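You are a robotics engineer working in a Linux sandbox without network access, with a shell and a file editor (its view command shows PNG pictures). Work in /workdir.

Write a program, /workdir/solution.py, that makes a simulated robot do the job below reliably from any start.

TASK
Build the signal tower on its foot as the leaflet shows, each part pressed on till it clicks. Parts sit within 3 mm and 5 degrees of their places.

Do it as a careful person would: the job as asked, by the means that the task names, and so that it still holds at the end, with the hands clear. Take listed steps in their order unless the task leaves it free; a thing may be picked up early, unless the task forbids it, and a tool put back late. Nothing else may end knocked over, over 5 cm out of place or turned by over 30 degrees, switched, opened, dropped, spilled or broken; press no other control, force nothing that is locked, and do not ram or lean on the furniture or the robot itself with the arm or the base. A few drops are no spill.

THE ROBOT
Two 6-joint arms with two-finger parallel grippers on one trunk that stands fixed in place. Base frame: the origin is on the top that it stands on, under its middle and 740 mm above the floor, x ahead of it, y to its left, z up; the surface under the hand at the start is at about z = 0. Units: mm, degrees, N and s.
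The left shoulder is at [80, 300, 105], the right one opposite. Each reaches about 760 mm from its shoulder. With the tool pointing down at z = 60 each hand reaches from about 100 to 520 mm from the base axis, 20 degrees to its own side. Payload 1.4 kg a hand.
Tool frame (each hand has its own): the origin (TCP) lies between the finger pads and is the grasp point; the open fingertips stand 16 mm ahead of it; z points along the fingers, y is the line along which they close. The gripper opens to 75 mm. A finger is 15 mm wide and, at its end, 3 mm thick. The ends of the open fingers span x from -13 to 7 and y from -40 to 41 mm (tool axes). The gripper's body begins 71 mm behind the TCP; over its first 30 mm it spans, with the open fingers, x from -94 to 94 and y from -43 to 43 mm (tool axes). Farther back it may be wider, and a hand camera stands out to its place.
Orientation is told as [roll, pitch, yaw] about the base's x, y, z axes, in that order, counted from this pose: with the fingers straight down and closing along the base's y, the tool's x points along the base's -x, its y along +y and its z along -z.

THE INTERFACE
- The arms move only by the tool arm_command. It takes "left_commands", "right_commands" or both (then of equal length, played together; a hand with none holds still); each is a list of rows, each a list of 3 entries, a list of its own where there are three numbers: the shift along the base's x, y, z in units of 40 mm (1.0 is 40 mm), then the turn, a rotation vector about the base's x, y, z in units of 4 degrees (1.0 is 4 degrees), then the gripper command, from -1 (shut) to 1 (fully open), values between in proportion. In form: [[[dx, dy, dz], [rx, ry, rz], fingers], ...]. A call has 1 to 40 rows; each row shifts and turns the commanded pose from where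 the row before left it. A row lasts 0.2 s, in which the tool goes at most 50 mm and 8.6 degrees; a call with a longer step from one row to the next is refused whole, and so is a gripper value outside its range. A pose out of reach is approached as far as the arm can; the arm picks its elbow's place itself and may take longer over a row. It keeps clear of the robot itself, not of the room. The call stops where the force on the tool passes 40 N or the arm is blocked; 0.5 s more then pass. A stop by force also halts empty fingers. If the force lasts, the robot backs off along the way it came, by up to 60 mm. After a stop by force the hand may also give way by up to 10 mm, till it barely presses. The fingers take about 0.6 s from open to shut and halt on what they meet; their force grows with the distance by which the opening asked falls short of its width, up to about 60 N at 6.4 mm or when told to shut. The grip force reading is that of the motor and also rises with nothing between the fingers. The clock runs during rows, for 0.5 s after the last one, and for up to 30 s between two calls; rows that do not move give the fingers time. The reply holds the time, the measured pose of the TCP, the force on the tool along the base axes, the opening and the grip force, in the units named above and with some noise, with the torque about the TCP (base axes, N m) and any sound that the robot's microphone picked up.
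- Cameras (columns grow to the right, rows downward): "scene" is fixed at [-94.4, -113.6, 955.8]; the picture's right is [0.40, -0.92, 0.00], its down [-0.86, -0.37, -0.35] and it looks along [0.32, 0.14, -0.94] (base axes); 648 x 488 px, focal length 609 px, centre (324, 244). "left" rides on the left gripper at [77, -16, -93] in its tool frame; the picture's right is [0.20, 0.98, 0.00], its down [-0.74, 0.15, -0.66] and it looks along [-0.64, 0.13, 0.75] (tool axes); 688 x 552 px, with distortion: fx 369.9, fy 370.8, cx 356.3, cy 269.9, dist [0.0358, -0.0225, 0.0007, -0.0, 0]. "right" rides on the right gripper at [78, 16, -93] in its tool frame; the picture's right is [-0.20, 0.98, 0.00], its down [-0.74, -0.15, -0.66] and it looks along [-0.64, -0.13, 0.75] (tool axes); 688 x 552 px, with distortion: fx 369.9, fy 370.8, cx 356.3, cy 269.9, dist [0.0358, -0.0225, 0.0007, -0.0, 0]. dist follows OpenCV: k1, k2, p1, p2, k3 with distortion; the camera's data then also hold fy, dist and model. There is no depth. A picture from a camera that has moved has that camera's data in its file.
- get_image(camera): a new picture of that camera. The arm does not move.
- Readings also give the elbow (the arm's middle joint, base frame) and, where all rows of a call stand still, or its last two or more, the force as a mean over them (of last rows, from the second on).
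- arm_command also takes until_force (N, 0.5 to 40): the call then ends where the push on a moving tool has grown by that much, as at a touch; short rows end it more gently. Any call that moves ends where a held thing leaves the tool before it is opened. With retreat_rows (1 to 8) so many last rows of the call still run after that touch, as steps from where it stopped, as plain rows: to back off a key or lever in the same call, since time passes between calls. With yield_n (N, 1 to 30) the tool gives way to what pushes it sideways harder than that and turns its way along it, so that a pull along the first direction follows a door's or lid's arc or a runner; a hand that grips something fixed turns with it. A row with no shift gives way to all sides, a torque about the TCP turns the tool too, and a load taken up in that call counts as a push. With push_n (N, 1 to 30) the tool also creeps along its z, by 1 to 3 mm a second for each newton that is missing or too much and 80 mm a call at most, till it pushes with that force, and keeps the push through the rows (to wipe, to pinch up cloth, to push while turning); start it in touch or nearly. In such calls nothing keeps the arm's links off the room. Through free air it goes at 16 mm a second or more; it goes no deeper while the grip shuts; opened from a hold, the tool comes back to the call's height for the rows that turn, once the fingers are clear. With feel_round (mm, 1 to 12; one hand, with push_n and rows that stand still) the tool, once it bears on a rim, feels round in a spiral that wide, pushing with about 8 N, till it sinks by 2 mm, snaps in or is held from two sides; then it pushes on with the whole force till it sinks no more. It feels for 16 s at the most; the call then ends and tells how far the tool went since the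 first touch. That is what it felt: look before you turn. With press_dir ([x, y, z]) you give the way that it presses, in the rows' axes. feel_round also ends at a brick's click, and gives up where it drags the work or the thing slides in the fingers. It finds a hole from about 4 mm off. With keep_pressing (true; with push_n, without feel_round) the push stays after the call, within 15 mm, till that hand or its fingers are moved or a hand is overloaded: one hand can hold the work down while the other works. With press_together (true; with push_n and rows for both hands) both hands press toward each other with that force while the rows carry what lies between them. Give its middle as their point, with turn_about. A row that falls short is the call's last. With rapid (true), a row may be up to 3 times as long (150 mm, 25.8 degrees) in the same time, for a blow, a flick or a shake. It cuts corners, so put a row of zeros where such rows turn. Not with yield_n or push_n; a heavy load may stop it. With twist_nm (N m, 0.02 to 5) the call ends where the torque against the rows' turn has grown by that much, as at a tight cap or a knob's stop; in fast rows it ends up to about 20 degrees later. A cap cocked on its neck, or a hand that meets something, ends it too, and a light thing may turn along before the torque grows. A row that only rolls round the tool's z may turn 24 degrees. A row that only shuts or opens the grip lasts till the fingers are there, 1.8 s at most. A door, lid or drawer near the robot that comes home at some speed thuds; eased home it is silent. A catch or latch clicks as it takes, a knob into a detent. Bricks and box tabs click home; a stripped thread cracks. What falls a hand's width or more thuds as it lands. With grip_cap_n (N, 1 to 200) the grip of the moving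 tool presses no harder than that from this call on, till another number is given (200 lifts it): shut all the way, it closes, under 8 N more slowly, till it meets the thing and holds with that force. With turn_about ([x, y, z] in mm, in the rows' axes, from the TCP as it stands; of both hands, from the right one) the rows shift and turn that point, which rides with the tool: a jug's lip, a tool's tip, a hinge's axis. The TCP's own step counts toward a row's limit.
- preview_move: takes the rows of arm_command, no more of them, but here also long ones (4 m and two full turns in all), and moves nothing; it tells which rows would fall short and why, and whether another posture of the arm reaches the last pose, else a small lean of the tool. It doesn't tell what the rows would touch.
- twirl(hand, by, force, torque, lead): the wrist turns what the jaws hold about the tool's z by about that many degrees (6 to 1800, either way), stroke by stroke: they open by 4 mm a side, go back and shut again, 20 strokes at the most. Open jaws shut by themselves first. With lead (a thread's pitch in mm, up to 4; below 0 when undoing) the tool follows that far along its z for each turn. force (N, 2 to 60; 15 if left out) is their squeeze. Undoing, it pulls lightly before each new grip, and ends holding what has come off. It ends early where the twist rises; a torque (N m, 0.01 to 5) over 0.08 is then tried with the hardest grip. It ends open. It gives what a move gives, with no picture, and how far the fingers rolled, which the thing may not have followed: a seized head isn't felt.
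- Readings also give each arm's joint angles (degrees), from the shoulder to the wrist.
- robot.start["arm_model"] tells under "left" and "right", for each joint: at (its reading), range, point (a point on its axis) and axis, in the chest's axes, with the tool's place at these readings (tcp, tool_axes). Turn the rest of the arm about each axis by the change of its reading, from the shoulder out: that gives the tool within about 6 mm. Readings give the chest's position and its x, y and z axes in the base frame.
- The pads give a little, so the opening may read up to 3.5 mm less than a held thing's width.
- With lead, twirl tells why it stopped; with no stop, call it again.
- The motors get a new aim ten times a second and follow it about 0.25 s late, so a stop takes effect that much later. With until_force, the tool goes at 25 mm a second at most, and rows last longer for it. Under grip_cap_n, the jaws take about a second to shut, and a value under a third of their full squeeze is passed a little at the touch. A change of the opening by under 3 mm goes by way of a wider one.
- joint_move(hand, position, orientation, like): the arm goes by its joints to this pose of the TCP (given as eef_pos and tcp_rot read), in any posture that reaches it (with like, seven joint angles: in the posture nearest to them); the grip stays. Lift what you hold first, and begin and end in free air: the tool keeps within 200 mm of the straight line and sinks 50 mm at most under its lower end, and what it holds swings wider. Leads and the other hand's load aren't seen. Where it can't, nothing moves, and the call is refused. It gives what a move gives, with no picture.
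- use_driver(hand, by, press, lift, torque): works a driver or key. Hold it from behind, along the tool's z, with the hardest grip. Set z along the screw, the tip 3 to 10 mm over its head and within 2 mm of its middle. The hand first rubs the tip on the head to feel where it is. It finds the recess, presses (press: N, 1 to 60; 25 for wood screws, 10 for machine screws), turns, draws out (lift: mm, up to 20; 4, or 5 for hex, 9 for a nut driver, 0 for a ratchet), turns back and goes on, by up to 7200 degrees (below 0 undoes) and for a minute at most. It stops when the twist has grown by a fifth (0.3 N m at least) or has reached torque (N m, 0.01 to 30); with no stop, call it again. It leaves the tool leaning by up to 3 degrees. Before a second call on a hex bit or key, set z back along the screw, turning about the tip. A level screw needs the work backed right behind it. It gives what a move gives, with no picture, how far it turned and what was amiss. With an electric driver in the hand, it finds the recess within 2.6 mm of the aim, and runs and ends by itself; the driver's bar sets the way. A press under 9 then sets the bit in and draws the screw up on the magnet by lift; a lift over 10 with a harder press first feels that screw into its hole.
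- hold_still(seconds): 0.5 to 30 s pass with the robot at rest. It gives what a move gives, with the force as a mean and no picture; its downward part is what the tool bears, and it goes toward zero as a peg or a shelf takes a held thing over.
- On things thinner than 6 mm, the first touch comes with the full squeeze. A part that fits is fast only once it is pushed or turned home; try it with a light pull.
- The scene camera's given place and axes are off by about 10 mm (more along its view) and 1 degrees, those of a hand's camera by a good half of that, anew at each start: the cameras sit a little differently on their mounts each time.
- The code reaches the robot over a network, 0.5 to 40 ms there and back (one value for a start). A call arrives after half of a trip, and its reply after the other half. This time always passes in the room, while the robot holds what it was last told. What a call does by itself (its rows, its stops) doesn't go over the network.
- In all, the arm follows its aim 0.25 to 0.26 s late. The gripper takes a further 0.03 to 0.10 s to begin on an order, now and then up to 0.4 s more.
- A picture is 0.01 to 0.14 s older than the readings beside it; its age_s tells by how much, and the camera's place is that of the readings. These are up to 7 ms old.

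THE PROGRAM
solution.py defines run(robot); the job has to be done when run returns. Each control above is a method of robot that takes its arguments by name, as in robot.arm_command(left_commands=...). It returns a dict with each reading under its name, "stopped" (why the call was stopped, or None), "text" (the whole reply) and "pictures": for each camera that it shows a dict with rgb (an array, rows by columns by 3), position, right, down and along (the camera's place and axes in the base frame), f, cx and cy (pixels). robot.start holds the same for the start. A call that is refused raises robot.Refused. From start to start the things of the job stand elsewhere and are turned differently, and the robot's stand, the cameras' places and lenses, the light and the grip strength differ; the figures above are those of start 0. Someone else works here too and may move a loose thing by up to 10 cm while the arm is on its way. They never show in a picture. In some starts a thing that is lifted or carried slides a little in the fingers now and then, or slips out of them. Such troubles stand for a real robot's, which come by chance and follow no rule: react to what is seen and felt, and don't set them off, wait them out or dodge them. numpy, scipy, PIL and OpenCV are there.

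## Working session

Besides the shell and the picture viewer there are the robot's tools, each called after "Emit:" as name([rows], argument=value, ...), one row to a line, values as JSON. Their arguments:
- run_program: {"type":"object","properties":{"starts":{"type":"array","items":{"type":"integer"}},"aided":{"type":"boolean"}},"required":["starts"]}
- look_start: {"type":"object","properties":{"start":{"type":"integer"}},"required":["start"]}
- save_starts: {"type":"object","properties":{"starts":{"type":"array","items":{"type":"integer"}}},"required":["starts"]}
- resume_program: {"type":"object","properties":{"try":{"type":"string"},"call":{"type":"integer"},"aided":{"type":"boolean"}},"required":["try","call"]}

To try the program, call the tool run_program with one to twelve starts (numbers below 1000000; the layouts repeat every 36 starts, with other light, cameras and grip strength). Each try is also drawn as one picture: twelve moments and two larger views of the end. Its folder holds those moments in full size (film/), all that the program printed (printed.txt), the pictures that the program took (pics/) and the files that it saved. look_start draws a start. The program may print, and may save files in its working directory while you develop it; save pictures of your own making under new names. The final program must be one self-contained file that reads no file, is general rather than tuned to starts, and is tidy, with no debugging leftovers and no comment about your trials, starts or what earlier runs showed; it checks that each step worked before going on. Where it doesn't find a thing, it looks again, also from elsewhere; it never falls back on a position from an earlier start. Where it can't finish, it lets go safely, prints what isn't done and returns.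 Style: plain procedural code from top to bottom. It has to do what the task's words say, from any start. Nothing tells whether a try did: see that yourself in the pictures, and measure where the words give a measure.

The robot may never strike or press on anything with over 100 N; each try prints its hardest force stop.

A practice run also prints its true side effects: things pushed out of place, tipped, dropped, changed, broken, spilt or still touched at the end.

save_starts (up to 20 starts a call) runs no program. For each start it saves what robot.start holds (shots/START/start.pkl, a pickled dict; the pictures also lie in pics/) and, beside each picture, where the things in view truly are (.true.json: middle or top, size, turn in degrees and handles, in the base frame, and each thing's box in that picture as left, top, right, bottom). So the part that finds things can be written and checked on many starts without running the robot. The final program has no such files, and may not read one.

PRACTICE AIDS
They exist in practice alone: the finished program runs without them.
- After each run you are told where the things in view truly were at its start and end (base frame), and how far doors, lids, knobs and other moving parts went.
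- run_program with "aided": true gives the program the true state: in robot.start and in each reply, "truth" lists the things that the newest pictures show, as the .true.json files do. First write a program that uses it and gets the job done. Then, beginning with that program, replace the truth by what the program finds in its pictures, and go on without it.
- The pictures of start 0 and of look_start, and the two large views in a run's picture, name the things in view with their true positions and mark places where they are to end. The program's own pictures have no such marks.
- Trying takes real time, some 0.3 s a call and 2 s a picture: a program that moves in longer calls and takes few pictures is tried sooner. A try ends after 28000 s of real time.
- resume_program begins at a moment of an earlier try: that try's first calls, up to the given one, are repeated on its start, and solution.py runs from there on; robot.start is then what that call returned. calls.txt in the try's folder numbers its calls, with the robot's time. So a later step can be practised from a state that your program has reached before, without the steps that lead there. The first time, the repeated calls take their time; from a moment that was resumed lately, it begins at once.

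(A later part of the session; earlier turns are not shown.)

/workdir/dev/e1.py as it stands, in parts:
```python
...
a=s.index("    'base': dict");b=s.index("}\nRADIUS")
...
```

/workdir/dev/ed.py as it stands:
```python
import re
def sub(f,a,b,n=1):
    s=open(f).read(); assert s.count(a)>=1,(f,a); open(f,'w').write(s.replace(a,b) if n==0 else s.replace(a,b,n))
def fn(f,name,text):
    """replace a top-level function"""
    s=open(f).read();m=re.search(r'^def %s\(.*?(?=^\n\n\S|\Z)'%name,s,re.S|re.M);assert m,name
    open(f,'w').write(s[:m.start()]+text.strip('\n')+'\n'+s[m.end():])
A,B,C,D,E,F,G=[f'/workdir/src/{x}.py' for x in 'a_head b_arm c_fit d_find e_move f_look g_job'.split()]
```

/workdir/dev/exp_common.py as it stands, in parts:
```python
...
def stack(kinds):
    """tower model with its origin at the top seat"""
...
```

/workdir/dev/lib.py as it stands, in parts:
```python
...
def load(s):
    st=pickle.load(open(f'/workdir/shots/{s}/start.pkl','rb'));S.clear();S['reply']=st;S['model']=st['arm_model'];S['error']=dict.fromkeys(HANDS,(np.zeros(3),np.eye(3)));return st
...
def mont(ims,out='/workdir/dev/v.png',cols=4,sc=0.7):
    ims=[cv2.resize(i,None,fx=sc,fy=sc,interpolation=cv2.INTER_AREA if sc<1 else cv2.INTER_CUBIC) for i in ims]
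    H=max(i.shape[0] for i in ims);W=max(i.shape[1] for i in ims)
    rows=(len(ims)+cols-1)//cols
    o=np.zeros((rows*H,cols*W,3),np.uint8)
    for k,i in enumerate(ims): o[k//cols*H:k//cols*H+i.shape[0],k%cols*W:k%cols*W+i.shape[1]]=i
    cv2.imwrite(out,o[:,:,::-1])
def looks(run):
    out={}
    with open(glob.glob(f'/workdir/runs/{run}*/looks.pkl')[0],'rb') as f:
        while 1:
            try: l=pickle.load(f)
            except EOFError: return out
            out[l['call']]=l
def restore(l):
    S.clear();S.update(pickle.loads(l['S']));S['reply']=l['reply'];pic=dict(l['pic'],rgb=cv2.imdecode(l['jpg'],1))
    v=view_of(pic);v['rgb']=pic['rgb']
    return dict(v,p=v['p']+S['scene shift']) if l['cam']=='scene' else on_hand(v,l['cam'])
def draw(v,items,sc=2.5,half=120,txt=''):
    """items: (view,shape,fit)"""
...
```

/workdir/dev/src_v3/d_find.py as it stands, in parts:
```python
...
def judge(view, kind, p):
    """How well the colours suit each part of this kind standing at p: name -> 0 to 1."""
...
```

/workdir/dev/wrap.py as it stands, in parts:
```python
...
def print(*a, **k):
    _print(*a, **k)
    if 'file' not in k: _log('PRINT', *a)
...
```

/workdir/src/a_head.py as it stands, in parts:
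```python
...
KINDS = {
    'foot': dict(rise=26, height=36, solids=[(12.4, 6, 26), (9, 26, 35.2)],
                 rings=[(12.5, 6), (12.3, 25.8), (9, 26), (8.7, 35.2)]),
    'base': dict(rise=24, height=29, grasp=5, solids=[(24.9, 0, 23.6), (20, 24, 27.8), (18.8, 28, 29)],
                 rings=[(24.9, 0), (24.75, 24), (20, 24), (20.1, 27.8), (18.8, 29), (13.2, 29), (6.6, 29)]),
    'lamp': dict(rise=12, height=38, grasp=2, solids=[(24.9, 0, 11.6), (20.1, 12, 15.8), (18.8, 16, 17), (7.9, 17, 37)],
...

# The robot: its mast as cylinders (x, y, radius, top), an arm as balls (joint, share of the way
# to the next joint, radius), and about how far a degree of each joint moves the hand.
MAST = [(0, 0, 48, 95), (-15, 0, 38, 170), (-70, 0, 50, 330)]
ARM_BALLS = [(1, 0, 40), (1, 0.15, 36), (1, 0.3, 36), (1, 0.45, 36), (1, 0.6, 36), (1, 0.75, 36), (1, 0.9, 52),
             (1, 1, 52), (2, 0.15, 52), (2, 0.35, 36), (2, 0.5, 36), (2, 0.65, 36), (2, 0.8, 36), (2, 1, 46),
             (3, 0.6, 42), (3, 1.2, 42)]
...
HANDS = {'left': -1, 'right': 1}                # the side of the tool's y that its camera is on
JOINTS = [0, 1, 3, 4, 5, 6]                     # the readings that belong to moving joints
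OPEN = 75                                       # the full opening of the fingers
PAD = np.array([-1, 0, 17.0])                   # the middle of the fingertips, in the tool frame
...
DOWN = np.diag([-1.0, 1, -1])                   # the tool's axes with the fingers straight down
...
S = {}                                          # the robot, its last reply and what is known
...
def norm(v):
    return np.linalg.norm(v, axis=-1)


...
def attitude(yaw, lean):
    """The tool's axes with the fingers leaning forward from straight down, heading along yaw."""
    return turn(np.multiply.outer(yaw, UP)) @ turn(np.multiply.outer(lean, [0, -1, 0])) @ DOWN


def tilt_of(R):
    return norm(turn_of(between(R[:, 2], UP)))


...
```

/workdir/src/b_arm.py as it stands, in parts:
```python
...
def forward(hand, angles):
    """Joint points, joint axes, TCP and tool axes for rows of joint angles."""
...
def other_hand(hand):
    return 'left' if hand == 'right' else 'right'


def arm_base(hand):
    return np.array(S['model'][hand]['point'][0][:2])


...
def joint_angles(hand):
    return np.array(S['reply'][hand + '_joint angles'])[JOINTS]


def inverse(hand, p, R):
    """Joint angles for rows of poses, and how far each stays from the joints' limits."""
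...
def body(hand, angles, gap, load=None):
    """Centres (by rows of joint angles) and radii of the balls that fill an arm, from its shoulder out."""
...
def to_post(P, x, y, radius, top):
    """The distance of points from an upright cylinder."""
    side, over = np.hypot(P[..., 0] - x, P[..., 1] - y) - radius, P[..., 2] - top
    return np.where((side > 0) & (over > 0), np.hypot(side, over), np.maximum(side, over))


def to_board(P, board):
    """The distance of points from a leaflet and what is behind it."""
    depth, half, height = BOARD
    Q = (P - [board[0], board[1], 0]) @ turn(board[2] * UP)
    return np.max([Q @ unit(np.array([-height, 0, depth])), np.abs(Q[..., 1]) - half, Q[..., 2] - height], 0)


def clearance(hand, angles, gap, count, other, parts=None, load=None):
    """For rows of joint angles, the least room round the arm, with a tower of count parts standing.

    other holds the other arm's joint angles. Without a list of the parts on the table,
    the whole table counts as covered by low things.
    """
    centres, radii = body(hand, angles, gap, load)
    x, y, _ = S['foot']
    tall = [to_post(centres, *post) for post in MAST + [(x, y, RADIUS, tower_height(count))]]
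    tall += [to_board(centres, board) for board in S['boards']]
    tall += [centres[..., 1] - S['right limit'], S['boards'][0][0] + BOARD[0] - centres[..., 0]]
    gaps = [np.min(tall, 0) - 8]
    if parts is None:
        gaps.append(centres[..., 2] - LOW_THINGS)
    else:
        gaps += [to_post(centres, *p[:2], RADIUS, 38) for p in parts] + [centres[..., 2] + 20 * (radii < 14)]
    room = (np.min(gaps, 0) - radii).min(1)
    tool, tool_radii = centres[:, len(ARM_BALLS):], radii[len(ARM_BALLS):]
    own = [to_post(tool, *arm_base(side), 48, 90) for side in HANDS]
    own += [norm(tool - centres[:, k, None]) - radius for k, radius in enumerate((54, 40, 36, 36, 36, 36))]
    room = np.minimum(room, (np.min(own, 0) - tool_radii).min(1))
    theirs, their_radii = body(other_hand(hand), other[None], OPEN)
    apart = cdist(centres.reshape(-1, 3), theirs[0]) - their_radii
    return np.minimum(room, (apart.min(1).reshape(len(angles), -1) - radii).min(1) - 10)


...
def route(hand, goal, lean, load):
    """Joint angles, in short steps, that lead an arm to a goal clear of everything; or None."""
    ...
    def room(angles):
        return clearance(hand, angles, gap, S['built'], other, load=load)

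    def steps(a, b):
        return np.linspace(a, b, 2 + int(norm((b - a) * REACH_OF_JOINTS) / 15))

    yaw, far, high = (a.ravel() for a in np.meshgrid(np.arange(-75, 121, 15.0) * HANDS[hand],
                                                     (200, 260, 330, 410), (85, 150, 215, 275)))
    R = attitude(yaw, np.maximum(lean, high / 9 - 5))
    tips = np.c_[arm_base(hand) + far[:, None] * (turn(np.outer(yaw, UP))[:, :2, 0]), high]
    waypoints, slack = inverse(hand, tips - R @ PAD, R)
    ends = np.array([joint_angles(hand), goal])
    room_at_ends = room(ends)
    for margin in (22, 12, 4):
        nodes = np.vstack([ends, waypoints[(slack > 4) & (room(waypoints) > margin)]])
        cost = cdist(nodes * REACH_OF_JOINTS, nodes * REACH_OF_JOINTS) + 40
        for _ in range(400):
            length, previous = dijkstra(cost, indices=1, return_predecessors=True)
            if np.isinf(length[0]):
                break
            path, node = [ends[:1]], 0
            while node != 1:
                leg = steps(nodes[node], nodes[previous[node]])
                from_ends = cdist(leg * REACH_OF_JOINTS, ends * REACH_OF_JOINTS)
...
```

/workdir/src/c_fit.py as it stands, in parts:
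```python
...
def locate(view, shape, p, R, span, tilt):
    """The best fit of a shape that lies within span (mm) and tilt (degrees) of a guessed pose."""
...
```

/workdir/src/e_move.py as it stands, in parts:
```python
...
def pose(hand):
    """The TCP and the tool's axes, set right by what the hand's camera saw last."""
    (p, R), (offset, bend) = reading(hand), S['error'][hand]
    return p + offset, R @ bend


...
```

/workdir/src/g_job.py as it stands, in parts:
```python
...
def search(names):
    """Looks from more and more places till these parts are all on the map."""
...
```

```bash
cd /workdir && cat > dev/t51.py <<'E'
exec(open('/workdir/dev/lib.py').read())
import re,collections
L=looks('039_start120');restore(L[5]);S['error']=dict.fromkeys(HANDS,(np.zeros(3),np.eye(3)))
out,left=pickle.load(open('runs/040_start120/probe.pkl','rb'))
A=[];Y=[];SH=[];c=collections.Counter()
for o in out:
    m=re.search(r'\(row (\d+): ([^;]*); short by ([\d.]+)',o['text'])
    if not m: n=len(o['ang']);c['ok']+=1
    else: n=int(m[1]);c[m[2]]+=1
    A+=list(o['ang'][1:n]);Y+=[0]*(n-1);SH+=[0]*(n-1)
    if m and ('body' in m[2]): A.append(o['ang'][n]);Y.append(1);SH.append(float(m[3]))
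A=np.array(A);Y=np.array(Y);SH=np.array(SH)
print(c,len(A),Y.sum())
pts,_,p,R=forward('right',A)
cen,rad=body('right',A,OPEN)
nb=len(ARM_BALLS)
obs={'mast0':MAST[0],'mast1':MAST[1],'mast2':MAST[2],'own':(80,-300,48,90),'oth':(80,300,48,90)}
D={}
for k,post in obs.items():
    d=to_post(cen,*post)-rad
    if k=='own': d[:,:nb]=999
    D[k]=d
pickle.dump((A,Y,SH,pts,p,R),open('dev/probe2.pkl','wb'))
if __name__=='__main__':
  for i in np.flatnonzero(Y&(SH<12))[:70]:
    k=min(D,key=lambda k:D[k][i].min());b=D[k][i].argmin()
    print(k,'%.0f'%D[k][i].min(),'ball',b-nb,cen[i,b].round(),'tcp',p[i].round(),'short',SH[i],'wrist',pts[i,4].round(),'lean %.0f'%tilt_of(R[i]@DOWN))
  print(len(rad)-nb)
E
python3 dev/t51.py
```

```text
Counter({"the arm would meet the robot's body": 417, 'ok': 239, 'the arm would meet the other arm': 44}) 13977 417
mast2 -11 ball -1 [-22. -65. 229.] tcp [  65. -169.  116.] short 5.0 wrist [-21. -68. 246.] lean 20
own 23 ball 73 [ 106. -290.  139.] tcp [ 194. -384.   94.] short 10.0 wrist [ 189. -372.  280.] lean 30
own 31 ball 0 [ 124. -241.  111.] tcp [  86. -229.  127.] short 10.0 wrist [ 104. -178.  305.] lean 10
mast2 -3 ball -5 [ 12.  13. 289.] tcp [ 49. 140.  33.] short 7.0 wrist [ -9. 151. 203.] lean 35
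own 13 ball 13 [ 104. -355.  102.] tcp [  84. -391.   91.] short 11.0 wrist [  11. -391.  255.] lean 37
own 15 ball 28 [ 126. -346.  107.] tcp [ 172. -364.   74.] short 5.0 wrist [ 213. -325.  242.] lean 30
own 1 ball 73 [ 121. -273.  117.] tcp [  20. -188.   83.] short 11.0 wrist [  75. -183.  256.] lean 35
mast1 -10 ball -1 [ 55.  -2. 129.] tcp [  99. -130.   16.] short 7.0 wrist [ 55.  -5. 145.] lean 20
own 51 ball 73 [  80. -279.  167.] tcp [ 158. -173.  133.] short 7.0 wrist [ 151. -201.  317.] lean 35
own 7 ball 0 [  99. -354.   63.] tcp [ 126. -325.   77.] short 6.0 wrist [ 220. -383.  226.] lean 10
own 53 ball 73 [  72. -287.  169.] tcp [ -14. -191.  124.] short 9.0 wrist [   5. -189.  309.] lean 30
own 8 ball 39 [ 147. -286.   89.] tcp [ 173. -329.   37.] short 10.0 wrist [ 224. -328.  213.] lean 10
own 18 ball 73 [  25. -227.   57.] tcp [ 137. -157.   23.] short 10.0 wrist [ 101. -161.  205.] lean 35
own 10 ball 6 [ 106. -245.   93.] tcp [ 128. -211.   97.] short 7.0 wrist [ 168. -190.  270.] lean 10
own 19 ball 0 [ 103. -262.  111.] tcp [  86. -226.  127.] short 11.0 wrist [ 117. -185.  303.] lean 10
own 13 ball 73 [  93. -256.  129.] tcp [  91. -385.   84.] short 4.0 wrist [ 106. -370.  268.] lean 30
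own 39 ball 20 [  23. -370.  105.] tcp [  -2. -407.   85.] short 5.0 wrist [  16. -457.  252.] lean 25
own 56 ball 73 [  44. -280.  172.] tcp [ -56. -215.  106.] short 8.0 wrist [ -71. -199.  290.] lean 20
own 8 ball 73 [  72. -226.  112.] tcp [  56. -108.   46.] short 9.0 wrist [ 61. -86. 230.] lean 20
mast2 -29 ball 49 [-38.  -9. 287.] tcp [ 20.  -9. 203.] short 6.0 wrist [ 49. -26. 386.] lean 35
own 12 ball 29 [ 119. -247.  101.] tcp [ 156. -218.   66.] short 8.0 wrist [ 196. -209.  238.] lean 20
mast1 35 ball -1 [ 65. -74. 200.] tcp [  60. -190.   67.] short 4.0 wrist [ 65. -79. 216.] lean 10
own 23 ball 0 [ 126. -257.  110.] tcp [  91. -239.  125.] short 8.0 wrist [  89. -232.  311.] lean 25
mast2 -5 ball -1 [ -6. -60. 214.] tcp [  99. -131.   96.] short 7.0 wrist [ -5. -65. 230.] lean 20
mast2 -12 ball -1 [-14. -57. 217.] tcp [  21. -190.  106.] short 11.0 wrist [-13. -60. 234.] lean 20
own 30 ball 39 [  31. -229.  110.] tcp [ -15. -200.   63.] short 4.0 wrist [  28. -130.  215.] lean 35
mast1 42 ball 69 [  9. -97. 167.] tcp [  16. -162.   66.] short 9.0 wrist [ -11. -137.  242.] lean 20
mast2 -39 ball -1 [-28. -32. 278.] tcp [  14. -134.  140.] short 10.0 wrist [-26. -38. 294.] lean 8
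own 30 ball 73 [  62. -403.   57.] tcp [ 194. -418.   23.] short 10.0 wrist [ 154. -450.  198.] lean 35
own 26 ball 1 [  33. -241.   93.] tcp [  16. -205.  107.] short 7.0 wrist [ -86. -204.  259.] lean 10
mast2 -30 ball 69 [-36. -21. 299.] tcp [ 12. -82. 207.] short 4.0 wrist [  4. -29. 385.] lean 10
own 24 ball 73 [ 118. -390.   95.] tcp [ -16. -403.   72.] short 11.0 wrist [  54. -426.  237.] lean 40
own 3 ball 73 [ 152. -273.   81.] tcp [ 152. -397.   25.] short 7.0 wrist [ 178. -389.  207.] lean 25
mast2 0 ball -1 [-16. -75. 203.] tcp [  64. -147.   67.] short 5.0 wrist [-14. -81. 218.] lean 10
own 11 ball 21 [ 139. -303.  102.] tcp [ 178. -326.   83.] short 10.0 wrist [ 165. -393.  247.] lean 35
own 23 ball 0 [ 104. -369.   13.] tcp [ 144. -362.   26.] short 11.0 wrist [ 203. -482.  154.] lean 20
mast2 -43 ball -6 [-27.  -5. 306.] tcp [-38. 136.  55.] short 8.0 wrist [-76. 160. 228.] lean 25
own 0 ball 73 [  97. -241.  113.] tcp [  13. -177.   27.] short 10.0 wrist [ -16. -134.  204.] lean 10
own 9 ball 73 [  69. -220.  102.] tcp [ 134. -120.   36.] short 10.0 wrist [ 141. -100.  220.] lean 20
mast1 -7 ball 49 [ -3. -27. 176.] tcp [ 67. -91. 137.] short 6.0 wrist [ 45.  18. 286.] lean 10
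own 27 ball 50 [  70. -214.  117.] tcp [  92. -156.   43.] short 6.0 wrist [  28. -133.  207.] lean 35
mast1 -17 ball 41 [ 14. -17. 161.] tcp [ 64. -20. 106.] short 5.0 wrist [ 64.   2. 290.] lean 20
own 36 ball 54 [  88. -210.  127.] tcp [  79. -149.   53.] short 10.0 wrist [ 152. -142.  214.] lean 35
mast2 -19 ball -1 [-57. -72. 228.] tcp [ -44. -157.   77.] short 8.0 wrist [-53. -79. 243.] lean 0
own 37 ball 73 [  81. -250.  153.] tcp [ 107. -148.   67.] short 10.0 wrist [119. -96. 245.] lean 10
mast2 -31 ball 59 [-31.   3. 286.] tcp [ 18. -15. 200.] short 10.0 wrist [ 14.  34. 380.] lean 12
own 55 ball 73 [  68. -272.  171.] tcp [ -57. -269.  115.] short 9.0 wrist [ -60. -253.  299.] lean 25
own 47 ball 1 [ 145. -228.   62.] tcp [ 172. -256.   77.] short 6.0 wrist [ 242. -211.  243.] lean 0
mast2 -24 ball 59 [-28. -19. 256.] tcp [  2. -66. 172.] short 7.0 wrist [ 17.   3. 343.] lean 3
own 17 ball 1 [ 141. -282.  101.] tcp [ 128. -319.  117.] short 7.0 wrist [ 179. -335.  295.] lean 10
own 7 ball 73 [ 149. -338.  101.] tcp [ 162. -214.   45.] short 9.0 wrist [ 197. -226.  222.] lean 25
mast2 32 ball -1 [ -12. -110.  218.] tcp [   9. -198.   67.] short 8.0 wrist [  -9. -117.  233.] lean 0
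own 37 ball 7 [  19. -246.  111.] tcp [  39. -211.  115.] short 4.0 wrist [  68. -188.  292.] lean 25
oth 23 ball 27 [ 85. 226. 102.] tcp [133. 237.  64.] short 9.0 wrist [169. 238. 244.] lean 30
own 24 ball 73 [  14. -355.  123.] tcp [ -32. -260.   37.] short 4.0 wrist [ -75. -230.  214.] lean 10
mast0 -12 ball 37 [ 38. -12.  92.] tcp [ 92. -21.  34.] short 8.0 wrist [117. -27. 217.] lean 30
mast0 -31 ball 73 [43.  2. 85.] tcp [ 21. 134.  62.] short 11.0 wrist [ 40.  95. 243.] lean 40
own 16 ball 28 [ 108. -364.  101.] tcp [ 155. -372.   66.] short 9.0 wrist [ 188. -377.  244.] lean 20
mast2 -18 ball 65 [-18.   1. 260.] tcp [ 24. -55. 162.] short 11.0 wrist [ 26. -13. 336.] lean 17
mast0 -14 ball 37 [ 40. -16.  88.] tcp [94.  9. 36.] short 4.0 wrist [115.  42. 211.] lean 20
mast2 -33 ball 49 [-41.   9. 288.] tcp [ -2.  47. 202.] short 10.0 wrist [ 66.  57. 370.] lean 40
mast1 -19 ball 74 [-16. -27. 165.] tcp [37. 28. 57.] short 10.0 wrist [ 43.  79. 233.] lean 10
oth 41 ball 26 [ 69. 207. 101.] tcp [ 68. 157.  65.] short 9.0 wrist [ 97. 180. 242.] lean 25
mast1 -14 ball 21 [ 14.   7. 160.] tcp [ 58.  -6. 142.] short 10.0 wrist [ 12. -34. 319.] lean 40
own 8 ball 0 [ 111. -262.  100.] tcp [ 102. -223.  115.] short 7.0 wrist [ 106. -188.  293.] lean 18
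own 44 ball 73 [  72. -253.  160.] tcp [ 148. -206.   57.] short 9.0 wrist [ 209. -148.  223.] lean 0
own 42 ball 38 [  75. -200.  107.] tcp [  75. -149.   56.] short 4.0 wrist [  60. -113.  230.] lean 20
mast0 -17 ball 43 [12. 42. 89.] tcp [53. 86. 37.] short 5.0 wrist [  4. 132. 203.] lean 0
mast1 -21 ball 49 [ -4. -28. 146.] tcp [ -37. -116.  107.] short 6.0 wrist [ 14. -33. 260.] lean 10
mast1 -22 ball 69 [ 20.  10. 168.] tcp [99. 51. 87.] short 6.0 wrist [ 54.  96. 253.] lean 0
76
```

```bash
cd /workdir && cat > dev/t52.py <<'E'
exec(open('/workdir/dev/lib.py').read())
from scipy.optimize import minimize
L=looks('039_start120');restore(L[5]);S['error']=dict.fromkeys(HANDS,(np.zeros(3),np.eye(3)))
A,Y,SH,pts,p,R=pickle.load(open('dev/probe2.pkl','rb'))
cen,rad=body('right',A,OPEN);nb=len(ARM_BALLS)
print([(k,np.round(S['model']['right']['point'][k]),S['model']['right']['axis'][k]) for k in JOINTS])
grp=np.array([0]*nb+[1]*(len(rad)-nb-26)+[2]*20+[3]*3+[4]*3)
def dist(x,c=cen,parts=False):
    r=rad+np.r_[0,x[:4]][grp]
    t=c[:,nb:];tr=r[nb:]
    d=[(to_post(c,x[4],0,x[5],x[6])-r).min(1),(to_post(c,x[7],0,x[8],x[9])-r).min(1),(to_post(c,x[10],0,x[11],x[12])-r).min(1),
       (to_post(t,80,-300,x[13],x[14])-tr).min(1),(to_post(c,80,300,x[15],x[16])-r).min(1),
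       (np.min([norm(t-c[:,k,None])-q for k,q in enumerate([x[17],x[18],x[19],x[19],x[19],x[19]])],0)-tr).min(1)]
    return np.array(d) if parts else np.min(d,0)
x0=np.array([0,0,0,0, 0,48,95, -15,38,170, -70,50,330, 48,90, 48,90, 54,40,36.])
d0=dist(x0)
keep=(d0<70)&((d0<35)|(np.arange(len(A))%2==0))|(Y==1)
c,y,sh=cen[keep],Y[keep],SH[keep]
print(len(y))
def loss(x):
    d=dist(x,c)
    # blocked: 0 >= d >= -short-ish ; free: d>=0
    e=np.where(y==1,np.maximum(d+1,0)*1.5+0.3*np.maximum(-d-sh-5,0),np.maximum(-d,0))
    return np.log1p((e/4)**2).sum()+1e-4*((x-x0)**2).sum()
x=x0.copy();x[[13,15]]+=15;x[[14,16]]+=20
best=loss(x)
for step in (12,8,5,3,2):
  for it in range(2):
    for k in range(len(x)):
        for s in (step,-step):
            for _ in range(5):
                z=x.copy();z[k]+=s;l=loss(z)
                if l<best: x,best=z,l
                else: break
  print(step,round(best),x.tolist(),flush=True)
D=dist(x,cen,True);d=D.min(0)
print('blocked d pct',np.percentile(d[Y==1],[50,80,90,95,98,100]).round(),'free d<0',(d[Y==0]<0).sum(),np.percentile(d[(Y==0)&(d<0)],[0,10,50]).round())
for i in np.flatnonzero((Y==1)&(d>10)): print('%.0f'%d[i],D[:,i].argmin(),p[i].round(),pts[i,4].round(),pts[i,2].round(),A[i].round(),SH[i])
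E
time python3 dev/t52.py
```

```text
[(0, array([  60., -300.,  -41.]), [0.0, 0.0, 1.0]), (1, array([  80., -300.,    0.]), [-0.0041, 1.0, 0.0]), (3, array([ 191., -299.,  240.]), [-0.0041, 1.0, 0.0]), (4, array([ 442., -298.,  266.]), [-0.0041, 1.0, 0.0]), (5, array([ 482., -298.,  193.]), [-1.0, -0.0041, -0.0051]), (6, array([ 442., -298.,  157.]), [0.0051, 0.004, -1.0])]
7417
12 455 [-12.0, -24.0, 0.0, -24.0, 0.0, 48.0, 95.0, -27.0, 38.0, 194.0, -106.0, 50.0, 318.0, 51.0, 86.0, 63.0, 146.0, 66.0, 52.0, 48.0]
8 401 [-12.0, -16.0, 8.0, -24.0, 0.0, 48.0, 103.0, -35.0, 38.0, 202.0, -106.0, 50.0, 302.0, 67.0, 62.0, 63.0, 146.0, 58.0, 52.0, 48.0]
5 347 [-12.0, -16.0, -7.0, -24.0, 0.0, 48.0, 98.0, -35.0, 38.0, 207.0, -106.0, 50.0, 297.0, 82.0, 52.0, 63.0, 146.0, 63.0, 52.0, 43.0]
3 335 [-12.0, -16.0, -7.0, -24.0, 0.0, 48.0, 98.0, -38.0, 38.0, 210.0, -109.0, 50.0, 294.0, 85.0, 55.0, 63.0, 146.0, 63.0, 55.0, 43.0]
2 332 [-12.0, -16.0, -7.0, -24.0, 0.0, 48.0, 98.0, -38.0, 38.0, 210.0, -109.0, 50.0, 294.0, 83.0, 55.0, 63.0, 146.0, 61.0, 55.0, 45.0]
blocked d pct [-4.  3.  8. 18. 23. 35.] free d<0 193 [-14.  -5.  -2.]
35 2 [ 49. 140.  33.] [ -9. 151. 203.] [  36. -144.  330.] [ 99.  32.  87.  50. 123.  68.] 7.0
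13 2 [-41. 148. 133.] [-91. 138. 308.] [  11. -157.  334.] [109.  30.  67.  63. 120.  54.] 12.0
17 5 [  16. -162.   66.] [ -11. -137.  242.] [ 109. -413.  327.] [113. -33. 140.  64. 108.  66.] 9.0
20 3 [ 194. -418.   23.] [ 154. -450.  198.] [  -8. -191.  324.] [-58. -34. 154.  40.  61. -53.] 10.0
22 2 [ 12. -82. 207.] [  4. -29. 385.] [  63. -312.  367.] [102.  -7.  91.  86.  92.  14.] 4.0
13 5 [  79. -149.   53.] [ 152. -142.  214.] [   9. -388.  339.] [ 60. -28. 143.  66.  55. -93.] 10.0
18 4 [ 68. 157.  65.] [ 97. 180. 242.] [  73. -125.  318.] [ 86.  36.  70.  62.  68. -61.] 9.0
20 5 [  75. -149.   56.] [  60. -113.  230.] [  60. -408.  336.] [ 90. -29. 141.  64. 110.  77.] 4.0
17 1 [99. 51. 87.] [ 54.  96. 253.] [  59. -195.  355.] [ 91.  19.  91.  70.  90. -83.] 6.0
20 2 [-23. 137. 162.] [-93. 127. 328.] [   9. -159.  335.] [110.  30.  62.  74. 127.  66.] 9.0
15 1 [ 94.  22. 177.] [ 55.  58. 348.] [  59. -234.  365.] [ 91.  10.  81.  84. 117.  76.] 22.0
13 5 [  45. -145.   33.] [  -7. -158.  207.] [ 126. -438.  305.] [115. -41. 154.  49. 121.  58.] 7.0
12 1 [ 43.  -2. 171.] [ -7.  38. 339.] [  49. -246.  367.] [101.   8.  86.  85.  90. -71.] 22.0
24 5 [ 104. -134.   22.] [  26. -117.  182.] [  77. -394.  343.] [100. -26. 151.  50. 130.  82.] 4.0
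28 5 [  22. -140.   16.] [  32. -103.  191.] [  72. -384.  347.] [ 98. -23. 147.  50.  71. -72.] 10.0
14 1 [ 58. -99.  96.] [ 69.  36. 224.] [  62. -222.  363.] [ 89.  13. 104.  83.  89.   4.] 6.0
22 5 [  38. -156.   67.] [ 81. -98. 233.] [  51. -385.  347.] [ 84. -24. 136.  67.  90.  59.] 8.0
26 2 [ -3.  98. 157.] [ -7. 151. 335.] [  36. -138.  327.] [98. 33. 54. 84. 93. 15.] 13.0
19 2 [-97. 117. 176.] [-99. 141. 359.] [   0. -134.  318.] [110.  36.  44.  81.  82. -22.] 5.0
18 5 [  30. -177.   66.] [ -93. -134.  197.] [  80. -322.  364.] [133. -11. 134.  72. 102. -37.] 10.0
16 5 [  15. -160.   66.] [ -14. -130.  238.] [ 103. -398.  337.] [114. -29. 138.  69. 110.  86.] 10.0
28 2 [ 39. 117. 216.] [ 11. 102. 398.] [  48. -204.  358.] [ 97.  17.  67.  67. 107.  27.] 12.0
23 1 [ 37.  43. 120.] [ 88. 128. 275.] [  69. -156.  338.] [86. 28. 72. 85. 84. 39.] 5.0
16 2 [ 43. 100. 214.] [ 14.  99. 396.] [  49. -201.  357.] [ 97.  18.  65.  74. 109.  36.] 24.0
13 3 [  64. -182.   67.] [ 108. -116.  233.] [  35. -396.  341.] [ 75. -27. 138.  69.  90.  36.] 8.0
18 2 [-29. 109. 220.] [-36. 115. 406.] [  29. -168.  342.] [103.  26.  51.  79.  95.  10.] 9.0
14 2 [  8.  46. 212.] [  2.  23. 396.] [  58. -289.  369.] [100.  -2.  90.  58.  95.   8.] 18.0
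23 4 [ 92. 120.  27.] [ 21. 183. 180.] [ 44. -99. 296.] [ 95.  44.  69.  71.  99. -66.] 11.0
10 5 [  36. -176.   67.] [ 107. -101.  218.] [  44. -370.  353.] [ 77. -20. 137.  70.  83.  46.] 9.0
29 3 [ -57. -149.   14.] [ -30. -123.  193.] [ 105. -388.  341.] [117. -27. 152.  36.  66. -49.] 6.0
17 5 [  90. -145.   34.] [  42. -111.  201.] [  69. -393.  343.] [ 96. -25. 145.  60. 120.  89.] 10.0
19 4 [ 1. 95. 17.] [ 63. 172. 169.] [  61. -107.  304.] [90. 41. 76. 68. 81. 58.] 7.0
29 0 [ -40. -164.   12.] [  22. -102.  164.] [  70. -353.  359.] [101. -16. 148.  55.  50. -99.] 4.0
12 5 [  64. -143.   43.] [  -0. -137.  210.] [ 103. -415.  327.] [110. -33. 148.  58. 124.  77.] 4.0
24 5 [  82. -136.   33.] [  15. -108.  194.] [  78. -377.  350.] [103. -22. 144.  59. 125.  93.] 5.0
12 2 [-36. 115. 212.] [-42.  72. 393.] [  43. -239.  365.] [105.   9.  81.  51.  99.  11.] 34.0
24 3 [ 119. -401.   67.] [ 132. -481.  233.] [  25. -213.  343.] [-68. -26. 138.  68.  90.  23.] 8.0
19 3 [  30. -177.   66.] [115. -78. 196.] [  54. -325.  365.] [ 76. -10. 134.  72.  78.  35.] 10.0
14 3 [-106. -212.   32.] [ -57. -180.  206.] [ 163. -406.  309.] [134. -39. 156.  36.  60. -44.] 13.0
18 2 [ 79. -20. 166.] [ 63.  19. 338.] [  60. -270.  369.] [ 89.   2.  92.  85. 110.  87.] 22.0
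real	1m12.412s
user	1m9.588s
sys	0m2.:00s
```

```bash
cd /workdir && cat > dev/t53.py <<'E'
exec(open('/workdir/dev/lib.py').read())
L=looks('039_start120');restore(L[5]);S['error']=dict.fromkeys(HANDS,(np.zeros(3),np.eye(3)))
A,Y,SH,pts,p,R=pickle.load(open('dev/probe2.pkl','rb'))
cen,rad=body('right',A,OPEN);nb=len(ARM_BALLS)
grp=np.array([0]*nb+[1]*(len(rad)-nb-26)+[2]*20+[3]*3+[4]*3)
def box(P,c,h,top):
    q=np.stack([np.abs(P[...,0]-c[0])-h[0],np.abs(P[...,1]-c[1])-h[1],P[...,2]-top],-1)
    return norm(np.maximum(q,0))+np.minimum(q.max(-1),0)
N='fing grip wrist cam m0x m0r m0t m1x m1r m1t m2x m2r m2t bx bhx bhy btop bm sh0 sh1 sh2 link'.split()
def dist(x,c=cen,parts=False):
    r=rad+np.r_[x[21],x[:4]][grp]
    t=c[:,nb:];tr=r[nb:]
    d=[(to_post(c,x[4],0,x[5],x[6])-r).min(1),(to_post(c,x[7],0,x[8],x[9])-r).min(1),(to_post(c,x[10],0,x[11],x[12])-r).min(1),
       (box(t,(x[13],-300),x[14:16],x[16])-tr).min(1)-x[17],(box(c,(x[13],300),x[14:16],x[16])-r).min(1)-x[17],
       (np.min([norm(t-c[:,k,None])-q for k,q in enumerate([x[18],x[19],x[20],x[20],x[20],x[20]])],0)-tr).min(1)]
    return np.array(d) if parts else np.min(d,0)
x0=np.array([0,0,0,0, 0,48,95, -15,38,170, -70,50,330, 60,36,100,60,10, 54,40,36.,0])
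d0=dist(x0)
keep=(d0<50)&((d0<25)|(np.arange(len(A))%2==0))|(Y==1)
c,y,sh=cen[keep].astype(np.float32),Y[keep],SH[keep]
print(len(y))
def loss(x):
    d=dist(x,c)
    e=np.where(y==1,np.maximum(d+1,0)*1.5+0.3*np.maximum(-d-sh-5,0),np.maximum(-d,0))
    return np.log1p((e/4)**2).sum()+1e-4*((x-x0)**2).sum()
x=x0.copy()
best=loss(x)
for step in (8,12,8,5,3,2):
  for it in range(2):
    for k in range(len(x)):
        for s in (step,-step):
            for _ in range(5):
                z=x.copy();z[k]+=s;l=loss(z)
                if l<best: x,best=z,l
                else: break
  print(step,round(best),flush=True)
print(dict(zip(N,x.tolist())))
D=dist(x,cen,True);d=D.min(0)
print('blocked d pct',np.percentile(d[Y==1],[50,80,90,95,98,100]).round(),'free d<0',(d[Y==0]<0).sum(),np.percentile(d[(Y==0)&(d<0)],[0,10,50]).round())
for i in np.flatnonzero((Y==1)&(d>12)): print('%.0f'%d[i],D[:,i].argmin(),p[i].round(),pts[i,4].round(),pts[i,2].round(),A[i].round(),SH[i])
E
time python3 dev/t53.py
```

```text
5536
8 304
12 279
8 264
5 197
3 187
2 180
{'fing': -8.0, 'grip': -17.0, 'wrist': -8.0, 'cam': -23.0, 'm0x': -8.0, 'm0r': 48.0, 'm0t': 104.0, 'm1x': -46.0, 'm1r': 38.0, 'm1t': 222.0, 'm2x': -97.0, 'm2r': 42.0, 'm2t': 346.0, 'bx': 59.0, 'bhx': 38.0, 'bhy': 107.0, 'btop': 55.0, 'bm': 10.0, 'sh0': 59.0, 'sh1': 53.0, 'sh2': 43.0, 'link': -8.0}
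blocked d pct [-5. -0.  2.  6. 10. 23.] free d<0 193 [-10.  -5.  -2.]
17 2 [ 12. -82. 207.] [  4. -29. 385.] [  63. -312.  367.] [102.  -7.  91.  86.  92.  14.] 4.0
18 0 [99. 51. 87.] [ 54.  96. 253.] [  59. -195.  355.] [ 91.  19.  91.  70.  90. -83.] 6.0
18 1 [ -3.  98. 157.] [ -7. 151. 335.] [  36. -138.  327.] [98. 33. 54. 84. 93. 15.] 13.0
23 2 [ 39. 117. 216.] [ 11. 102. 398.] [  48. -204.  358.] [ 97.  17.  67.  67. 107.  27.] 12.0
14 2 [-29. 109. 220.] [-36. 115. 406.] [  29. -168.  342.] [103.  26.  51.  79.  95.  10.] 9.0
real	1m28.215s
user	1m28.062s
sys	0m0.320s
```

```bash
cd /workdir && cat >> dev/lib.py <<'E'
def at_call(run,call):
    """state at a checkpoint, with joint angles from the logged poses"""
    import re
    d=glob.glob(f'/workdir/runs/{run}*')[0];L=looks(run);l=L[max(c for c in L if c<=call)]
    cps=pickle.load(open(d+'/cps.pkl','rb'));S.clear();S.update(pickle.loads(cps[max(c for c in cps if c<=call)]));S['reply']=dict(l['reply'])
    for ln in open(d+'/log.txt'):
        m=re.match(r'\[(\d+)\]\s+mv (\w) \d+ \S+ > (\S+) (\S+) F \S+ g (\S+)',ln)
        if m and int(m[1])<=call:
            h={'l':'left','r':'right'}[m[2]];S['reply'].update({h+'_eef_pos':eval(m[3]),h+'_tcp_rot':eval(m[4]),h+'_finger_gap':float(m[5])})
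    for h in HANDS:
        p,R=pose(h);a,s=inverse(h,p[None],R[None]);j=np.zeros(7);j[JOINTS]=a[0];S['reply'][h+'_joint angles']=j
E
for x in "146 300 308" "164 314 320" "126 362 368" "177 310 400"; do set -- $x; echo == $1; W=150 dev/lg 039_start$1 $2 $3 'locate\|pic' | tail -12; done
```

```text
== 146
[305] TRAVEL right [287.7,-192.7,106.0] -83.9 -53
[305] PARK left
[305] PRINT the right arm has no clear way
[305] BACK_OFF
[306]    mv r 3 [0.0,0.0,0.0] > [279.3,-130.8,253.0] [3.7,-24.0,34.7] F [1.3,0.7,2.0] g 75.0
[307]    mv r 6 [0.0,0.0,50.0] > [279.2,-129.8,278.9] [3.7,-24.3,34.8] F [-1.8,-1.8,-3.0] g 75.0 right hand out of reach, approached as far as the arm
[307] PRINT [307] right hand out of reach, approached as far as the arm can: row 4 (row 4: joint 4 at its end (1 is at the shoulder); short by 7.0 mm 
[307] STEP built 9 snaps 10 pops 3
[307] REFASTEN 2
[307] TRAVEL right [280.5,-193.0,138.0] -91.4 -53
[307] PARK left
[308]    mv r 27 [0.6,-66.4,-130.5] > [279.3,-197.9,147.8] [1.6,53.5,-93.0] F [1.8,-1.8,0.1] g 75.0
== 164
[318] STEP built 9 snaps 9 pops 1
[318] REFASTEN 0
[318] TRAVEL left [307.8,16.9,94.0] 63.9 -53
[318] PARK right
[318] PRINT the right arm has no clear way
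[318] BACK_OFF
[319]    mv r 3 [0.0,0.0,0.0] > [282.2,-28.4,254.3] [1.0,-35.6,49.5] F [0.6,0.2,1.0] g 74.9
[320]    mv r 6 [0.0,0.0,50.0] > [282.3,-27.9,306.2] [1.0,-35.9,49.6] F [-1.8,-3.1,-3.9] g 74.9
[320] STEP built 9 snaps 9 pops 1
[320] REFASTEN 1
[320] TRAVEL left [307.8,16.9,106.0] 63.9 -53
[320] PARK right
== 126
[366] STEP built 9 snaps 9 pops 1
[366] REFASTEN 0
[366] TRAVEL right [213.5,-67.8,94.0] -53.6 -53
[366] PARK left
[366] PRINT the right arm has no clear way
[366] BACK_OFF
[367]    mv r 3 [0.0,0.0,0.0] > [176.1,-21.5,263.1] [0.1,-38.7,67.7] F [-0.2,-1.3,-2.5] g 75.0
[368]    mv r 6 [0.0,0.0,50.0] > [176.1,-22.6,314.1] [0.1,-38.9,67.8] F [0.1,-1.4,-2.8] g 75.0
[368] STEP built 9 snaps 9 pops 1
[368] REFASTEN 1
[368] TRAVEL left [215.8,18.9,106.0] 50.5 -53
[368] PARK right
== 177
[310]    mv r 2 [-1.6,-2.6,-1.9] > [225.6,-30.3,241.0] [1.5,-31.0,57.5] F [0.2,-0.6,8.4] g 0.0 heard: snap
[311]    mv r 13 [11.0,18.5,13.3] > [227.0,-28.7,242.9] [1.6,-31.9,57.4] F [-0.8,-1.6,-0.9] g 0.0
[312]    mv r 4 [0.0,0.0,12.0] > [227.1,-26.8,254.3] [1.6,-32.3,57.6] F [-1.4,-2.1,-2.4] g 0.0
[312] PARK left
[312] PARK right
```

```bash
cd /workdir && cp -r src dev/src_v4 && cat > dev/t54.py <<'E'
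exec(open('/workdir/dev/lib.py').read())
for run,call,h,g in [('039_start146',305,'right',([287.7,-192.7,106.0],-83.9,-53)),('039_start164',318,'right',None),('039_start126',366,'right',([213.5,-67.8,94.0],-53.6,-53)),('039_start177',312,'right',None),
   ('039_start126',74,'right',([-23.2,-169.3,68.0],32.5,25)),('039_start126',85,'right',([-22.0,-169.1,68.0],47.1,35)),('039_start126',107,'right',([-34.8,-173.4,68.0],81.8,10))]:
    at_call(run,call)
    if g:
        R=attitude(*g[1:]);goal=inverse(h,(np.array(g[0])-R@PAD)[None],R[None])[0][0];lean=g[2]
    else: goal=S['park'][h];lean=20
    t=time.time();path=route(h,goal,lean,None)
    print(run,call,None if path is None else len(path),'%.1fs'%(time.time()-t),clearance(h,np.array([joint_angles(h),goal]),75,S['built'],joint_angles(other_hand(h))).round(),joint_angles(h).round(),goal.round())
E
python3 dev/t54.py
python3 - <<'E'
exec(open('/workdir/dev/ed.py').read())
sub(A,"""# The robot: its mast as cylinders (x, y, radius, top), an arm as balls (joint, share of the way
# to the next joint, radius), and about how far a degree of each joint moves the hand.
MAST = [(0, 0, 48, 95), (-15, 0, 38, 170), (-70, 0, 50, 330)]
""","""# The robot: its mast as cylinders (x, y, radius, top), an arm's base as a box (half depth, half width, top),
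# an arm as balls (joint, share of the way to the next joint, radius), and about how far a degree
# of each joint moves the hand.
MAST = [(0, 0, 48, 95), (-15, 0, 38, 170), (-70, 0, 50, 330)]
ARM_BASE = (38, 107, 55)
""")
sub(B,'''def to_board(P, board):''','''def to_arm_base(P, hand):
    """The distance of points from the box round an arm's base, which the robot keeps its tools out of."""
    beyond = np.abs(P - np.r_[arm_base(hand), 0]) - ARM_BASE
    return norm(np.maximum(beyond, 0)) + np.minimum(beyond.max(-1), 0)


def to_board(P, board):''')
sub(B,"""    own = [to_post(tool, *arm_base(side), 48, 90) for side in HANDS]
""","""    own = [to_post(tool, *arm_base(side), 48, 90) for side in HANDS]
    own += [to_arm_base(tool - S['error'][hand][0], side) + np.maximum(tool_radii - 12, 0) for side in HANDS]
""")
sub(B,"""    waypoints, slack = inverse(hand, tips - R @ PAD, R)
    ends = np.array([joint_angles(hand), goal])
    room_at_ends = room(ends)
""","""    waypoints, slack = inverse(hand, tips - R @ PAD, R)
    ends = np.array([joint_angles(hand), goal])
    room_at_ends, (_, _, p, R) = room(ends), forward(hand, ends)
    ways_out = [(0, 0, 25), (0, 0, 60), (0, 0, 110), (70, 0, 25), (-70, 0, 25), (0, 70, 25), (0, -70, 25)]
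    exits, exit_slack = inverse(hand, (p[:, None] + ways_out).reshape(-1, 3), R.repeat(len(ways_out), 0))
""")
sub(B,"nodes = np.vstack([ends, waypoints[(slack > 4) & (room(waypoints) > margin)]])","nodes = np.vstack([ends, exits[exit_slack > 2], waypoints[(slack > 4) & (room(waypoints) > margin)]])")
E
python3 dev/t54.py; cat dev/tplan.py
```

```text
039_start146 305 None 0.4s [13. 24.] [36. -5. 79. 81. 87.  1.] [-13.   5. 126.  68.  39.  64.]
039_start164 318 None 0.3s [11. 18.] [50. -0. 79. 65. 89.  1.] [  0. -20. 106.  74.  90.   0.]
039_start126 366 None 0.1s [12. 12.] [ 67. -13.  89.  65.  90.  -0.] [ 22.   9. 120.  66.  41.  68.]
039_start177 312 None 0.2s [10. 17.] [58. -4. 81. 70. 88.  0.] [  0. -20. 106.  74.  90.   0.]
039_start126 74 None 0.8s [27. 15.] [  0. -20. 106.  74.  90.   1.] [137. -21. 132.  76. 116. 106.]
039_start126 85 None 1.0s [27. 23.] [  0. -20. 106.  74.  90.   1.] [148. -22. 135.  75. 126. 103.]
039_start126 107 None 0.7s [-20.   6.] [ 112.  -25.  135.   72.   65. -102.] [126. -21. 129.  68.  99.  42.]
039_start146 305 None 0.5s [13. 24.] [36. -5. 79. 81. 87.  1.] [-13.   5. 126.  68.  39.  64.]
039_start164 318 26 0.2s [11. 18.] [50. -0. 79. 65. 89.  1.] [  0. -20. 106.  74.  90.   0.]
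039_start126 366 39 0.3s [12. 12.] [ 67. -13.  89.  65.  90.  -0.] [ 22.   9. 120.  66.  41.  68.]
039_start177 312 32 0.2s [10. 17.] [58. -4. 81. 70. 88.  0.] [  0. -20. 106.  74.  90.   0.]
039_start126 74 None 4.5s [27. 15.] [  0. -20. 106.  74.  90.   1.] [137. -21. 132.  76. 116. 106.]
039_start126 85 None 6.8s [27. 21.] [  0. -20. 106.  74.  90.   1.] [148. -22. 135.  75. 126. 103.]
039_start126 107 22 0.1s [-20.   6.] [ 112.  -25.  135.   72.   65. -102.] [126. -21. 129.  68.  99.  42.]
exec(open('/workdir/dev/lib.py').read())
import types
L=pickle.load(open('/workdir/dev/layouts.pkl','rb'))
FOOT={0:(230,-30),1:(280,-30),2:(280,-130),3:(280,-80),4:(280,-130),5:(280,-30),6:(280,-80),7:(280,-30),8:(280,-130),9:(280,-130),10:(280,-130),11:(230,-130),12:(230,-80),13:(280,-30),14:(230,-30),15:(280,-30),16:(280,-30),17:(280,-30),18:(180,-30),19:(280,-30),20:(280,-30),21:(280,-30),22:(280,-130),23:(280,-130),24:(280,70),25:(280,-130),26:(280,-130),27:(280,-30),28:(280,-130),29:(280,-30),30:(280,-30),31:(280,-130),32:(280,-30),33:(230,-30),34:(230,120),35:(280,70)}
def setup(s):
    st=load(s);begin(types.SimpleNamespace(start=st))
    S['foot']=np.r_[FOOT[s],0.]
    B=sorted([np.array((k[1][0]-96,k[1][1],t['yaw']+90)) for k,t in L[s].items() if k[0]=='leaflet'],key=lambda a:a[1]);S['boards']=B
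    note({short(k[0]):(1,np.r_[k[1],0]) for k in L[s] if short(k[0]) in ORDER})
if __name__=='__main__':
  for s in list(range(36))[int(sys.argv[1])::2]:
    setup(s);t=time.time();out=[]
    while S['built']<9:
        try: name,plan=next_pick()
        except RuntimeError: name=ORDER[S['built']];out.append(f"NONE{S['parts'].pop(name)}");S['built']+=1;continue
        if name==ORDER[S['built']] and tower_stances(plan[1],S['built'],[plan[3]],(3,2,7.5)):
            out.append(f"{plan[1][0]}{plan[3]:.0f}/{plan[0]:.0f}");S['parts'].pop(name);S['built']+=1
        else:
            p=interim_spot(plan[1],name,plan[3])[0];out.append(f"[{ORDER.index(name)}{plan[1][0]}{plan[3]:.0f}/{plan[0]:.0f} {S['parts'][name][:2].astype(int).tolist()}>{p[:2].astype(int).tolist()}]".replace(', ',','));S['parts'][name]=p
    print(s,' '.join(out),'%.0fs'%(time.time()-t),flush=True)
```

```bash
cd /workdir && python3 - <<'E'
exec(open('/workdir/dev/ed.py').read())
sub(B,"[(0, 0, 25), (0, 0, 60), (0, 0, 110), (70, 0, 25), (-70, 0, 25), (0, 70, 25), (0, -70, 25)]","[(x, y, z) for x, y in ((0, 0), (70, 0), (-70, 0), (0, 70), (0, -70)) for z in (12, 60)]")
E
python3 dev/t54.py; (python3 dev/tplan.py 0 > dev/p0.txt & python3 dev/tplan.py 1 > dev/p1.txt; wait; sort -n dev/p0.txt dev/p1.txt | grep '\[\|NONE')
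```

```text
039_start146 305 44 0.2s [13. 24.] [36. -5. 79. 81. 87.  1.] [-13.   5. 126.  68.  39.  64.]
039_start164 318 27 0.3s [11. 18.] [50. -0. 79. 65. 89.  1.] [  0. -20. 106.  74.  90.   0.]
039_start126 366 36 0.3s [12. 12.] [ 67. -13.  89.  65.  90.  -0.] [ 22.   9. 120.  66.  41.  68.]
039_start177 312 30 0.2s [10. 17.] [58. -4. 81. 70. 88.  0.] [  0. -20. 106.  74.  90.   0.]
039_start126 74 None 6.8s [27. 15.] [  0. -20. 106.  74.  90.   1.] [137. -21. 132.  76. 116. 106.]
039_start126 85 None 7.8s [27. 21.] [  0. -20. 106.  74.  90.   1.] [148. -22. 135.  75. 126. 103.]
039_start126 107 21 0.1s [-20.   6.] [ 112.  -25.  135.   72.   65. -102.] [126. -21. 129.  68.  99.  42.]
0 [1l-20/-1 [34,-101]>[400,180]] l20/53 l20/59 l20/58 l30/40 r25/59 l30/15 r30/42 r25/49 r30/47 8s
3 [3l0/22 [195,292]>[360,40]] l20/53 r10/53 l20/59 l20/53 l30/39 r20/47 r30/54 r30/49 r30/50 8s
4 [6r-10/3 [136,-223]>[400,-200]] l20/53 r20/57 r20/61 r20/55 r20/59 l30/46 r20/53 r20/49 r30/49 9s
18 [1r-20/12 [-18,-177]>[220,180]] [7r-10/8 [162,-249]>[240,-300]] l20/49 r20/59 r20/46 l20/53 l20/53 l25/45 r20/50 r25/38 l35/34 10s
20 [7l20/36 [377,-41]>[280,180]] l20/53 r20/57 l20/61 l10/21 r25/56 l25/44 l25/48 r30/49 r35/47 9s
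22 [1r0/11 [187,-315]>[180,0]] l20/53 r20/60 l30/51 l25/47 r20/57 r25/35 r20/46 r20/47 l35/43 9s
23 [1r-10/5 [169,-258]>[400,-300]] l20/53 r20/60 r20/61 r25/48 r20/52 r20/48 r20/51 r20/47 r25/44 8s
24 [8l-20/9 [153,398]>[140,120]] l20/50 l20/60 l20/60 r35/29 l25/59 l20/51 r25/29 l30/49 r35/48 9s
25 [3l40/11 [30,104]>[180,-20]] r20/53 r10/50 l35/42 r20/55 r20/57 r20/51 r20/53 r20/49 l35/38 9s
26 [1r-10/5 [170,-306]>[240,-300]] l20/53 r20/55 r20/61 l30/38 r10/27 r20/48 l35/41 r20/49 r25/50 9s
34 [3l-20/13 [174,337]>[340,-100]] l10/39 l20/49 r25/44 l20/55 r25/54 l20/50 l35/50 r35/43 l25/49 9s
35 [3l-20/10 [173,326]>[240,220]] r20/53 l20/58 l30/45 l20/52 l30/40 l20/51 l30/54 r35/34 l35/50 9s
```

```bash
cd /workdir && sort -n dev/p0.txt dev/p1.txt | grep '^12 \|^33 \|^15 '; for x in "133 76 80" "143 12 18" "143 178 182" "159 81 85" "177 102 106" "126 141 150"; do set -- $x; echo == $1; W=170 dev/lg 039_start$1 $2 $3 'pic\|PARK\|TRAVEL\|SEARCH\|STEP\|BACK\| mv ' ; done
```

```text
12 r35/36 r-10/-15 l20/45 l20/53 r20/58 l30/26 r20/43 l25/42 l35/50 8s
15 r20/53 r20/58 r20/60 r20/53 l30/29 l20/48 l30/54 r30/49 r35/26 8s
33 l20/53 r25/38 r10/41 l20/52 l25/43 l30/40 l25/37 r30/31 r30/45 8s
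== 133
[78]   locate (36, 6) share 0.13 2.4 d [-12.1,16.7,-10.2] tilt [-0.6,0.4]
[78] PRINT the green lens is not where it was
== 143
[12] PICK left yellow lamp 63.1 -20
[15]   locate (36, 6) share 0.07 2.0 d [40.0,3.2,15.1] tilt [0.2,-0.2]
[15] PRINT the yellow lamp is not where it was
[17] PRINT [17] left hand out of reach, approached as far as the arm can: row 6 (row 6: joint 4 at its end (1 is at the shoulder); short by 10.0 mm and 0.0 degrees)
[18] PICK right black base 49.5 20
== 143
[180]   locate (36, 6) share 0.81 12.2 d [1.5,2.6,-2.7] tilt [-0.1,-0.7]
[180] PRINT the red lamp is not where it was
== 159
[83]   locate (36, 6) share 0.07 1.9 d [-11.9,23.9,5.5] tilt [0.5,1.2]
[83] PRINT the green lamp is not where it was
== 177
[104]   locate (36, 6) share 0.79 12.2 d [3.1,8.7,-1.8] tilt [0.5,-0.4]
[104] PRINT the yellow lamp is not where it was
== 126
[141]   locate (36, 6) share 0.86 13.8 d [-2.6,1.2,5.4] tilt [0.3,-0.7]
[141]   see_part green lens [169.8,83.5,0.0] err [4.1,-10.4,-7.7] bend [1.4,3.0,1.0]
[143]   locate (6, 2) share 0.26 3.4 d [2.6,-0.1,2.8] tilt [0.1,-0.0]
[143] PRINT the green lens is not where it was
[146] PICK left green lens -50.7 20
[149]   locate (36, 6) share 0.87 13.1 d [34.3,22.1,-10.8] tilt [1.1,-0.4]
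[149]   see_part green lens [251.5,131.6,0.0] err [-2.6,11.7,-0.2] bend [-0.1,-0.2,-0.1]
[149] PRINT the green lens has been moved
```

```bash
cd /workdir && cat > dev/t55.py <<'E'
exec(open('/workdir/dev/lib.py').read())
ims=[]
for run,c,name in (('039_start143',180,'red lamp'),('039_start177',104,'yellow lamp')):
    v=restore(looks(run)[c]);f=locate(v,KINDS['lamp'],S['parts'][name],np.eye(3),36,6)
    print(judge(v,'lamp',f['p']));ims.append(draw(v,[(v,KINDS['lamp'],f)],3,100))
mont(ims,cols=2,sc=1)
E
python3 dev/t55.py
```

```text
{'red lamp': np.float32(0.2894882)}
{'yellow lamp': np.float32(0.0)}
```

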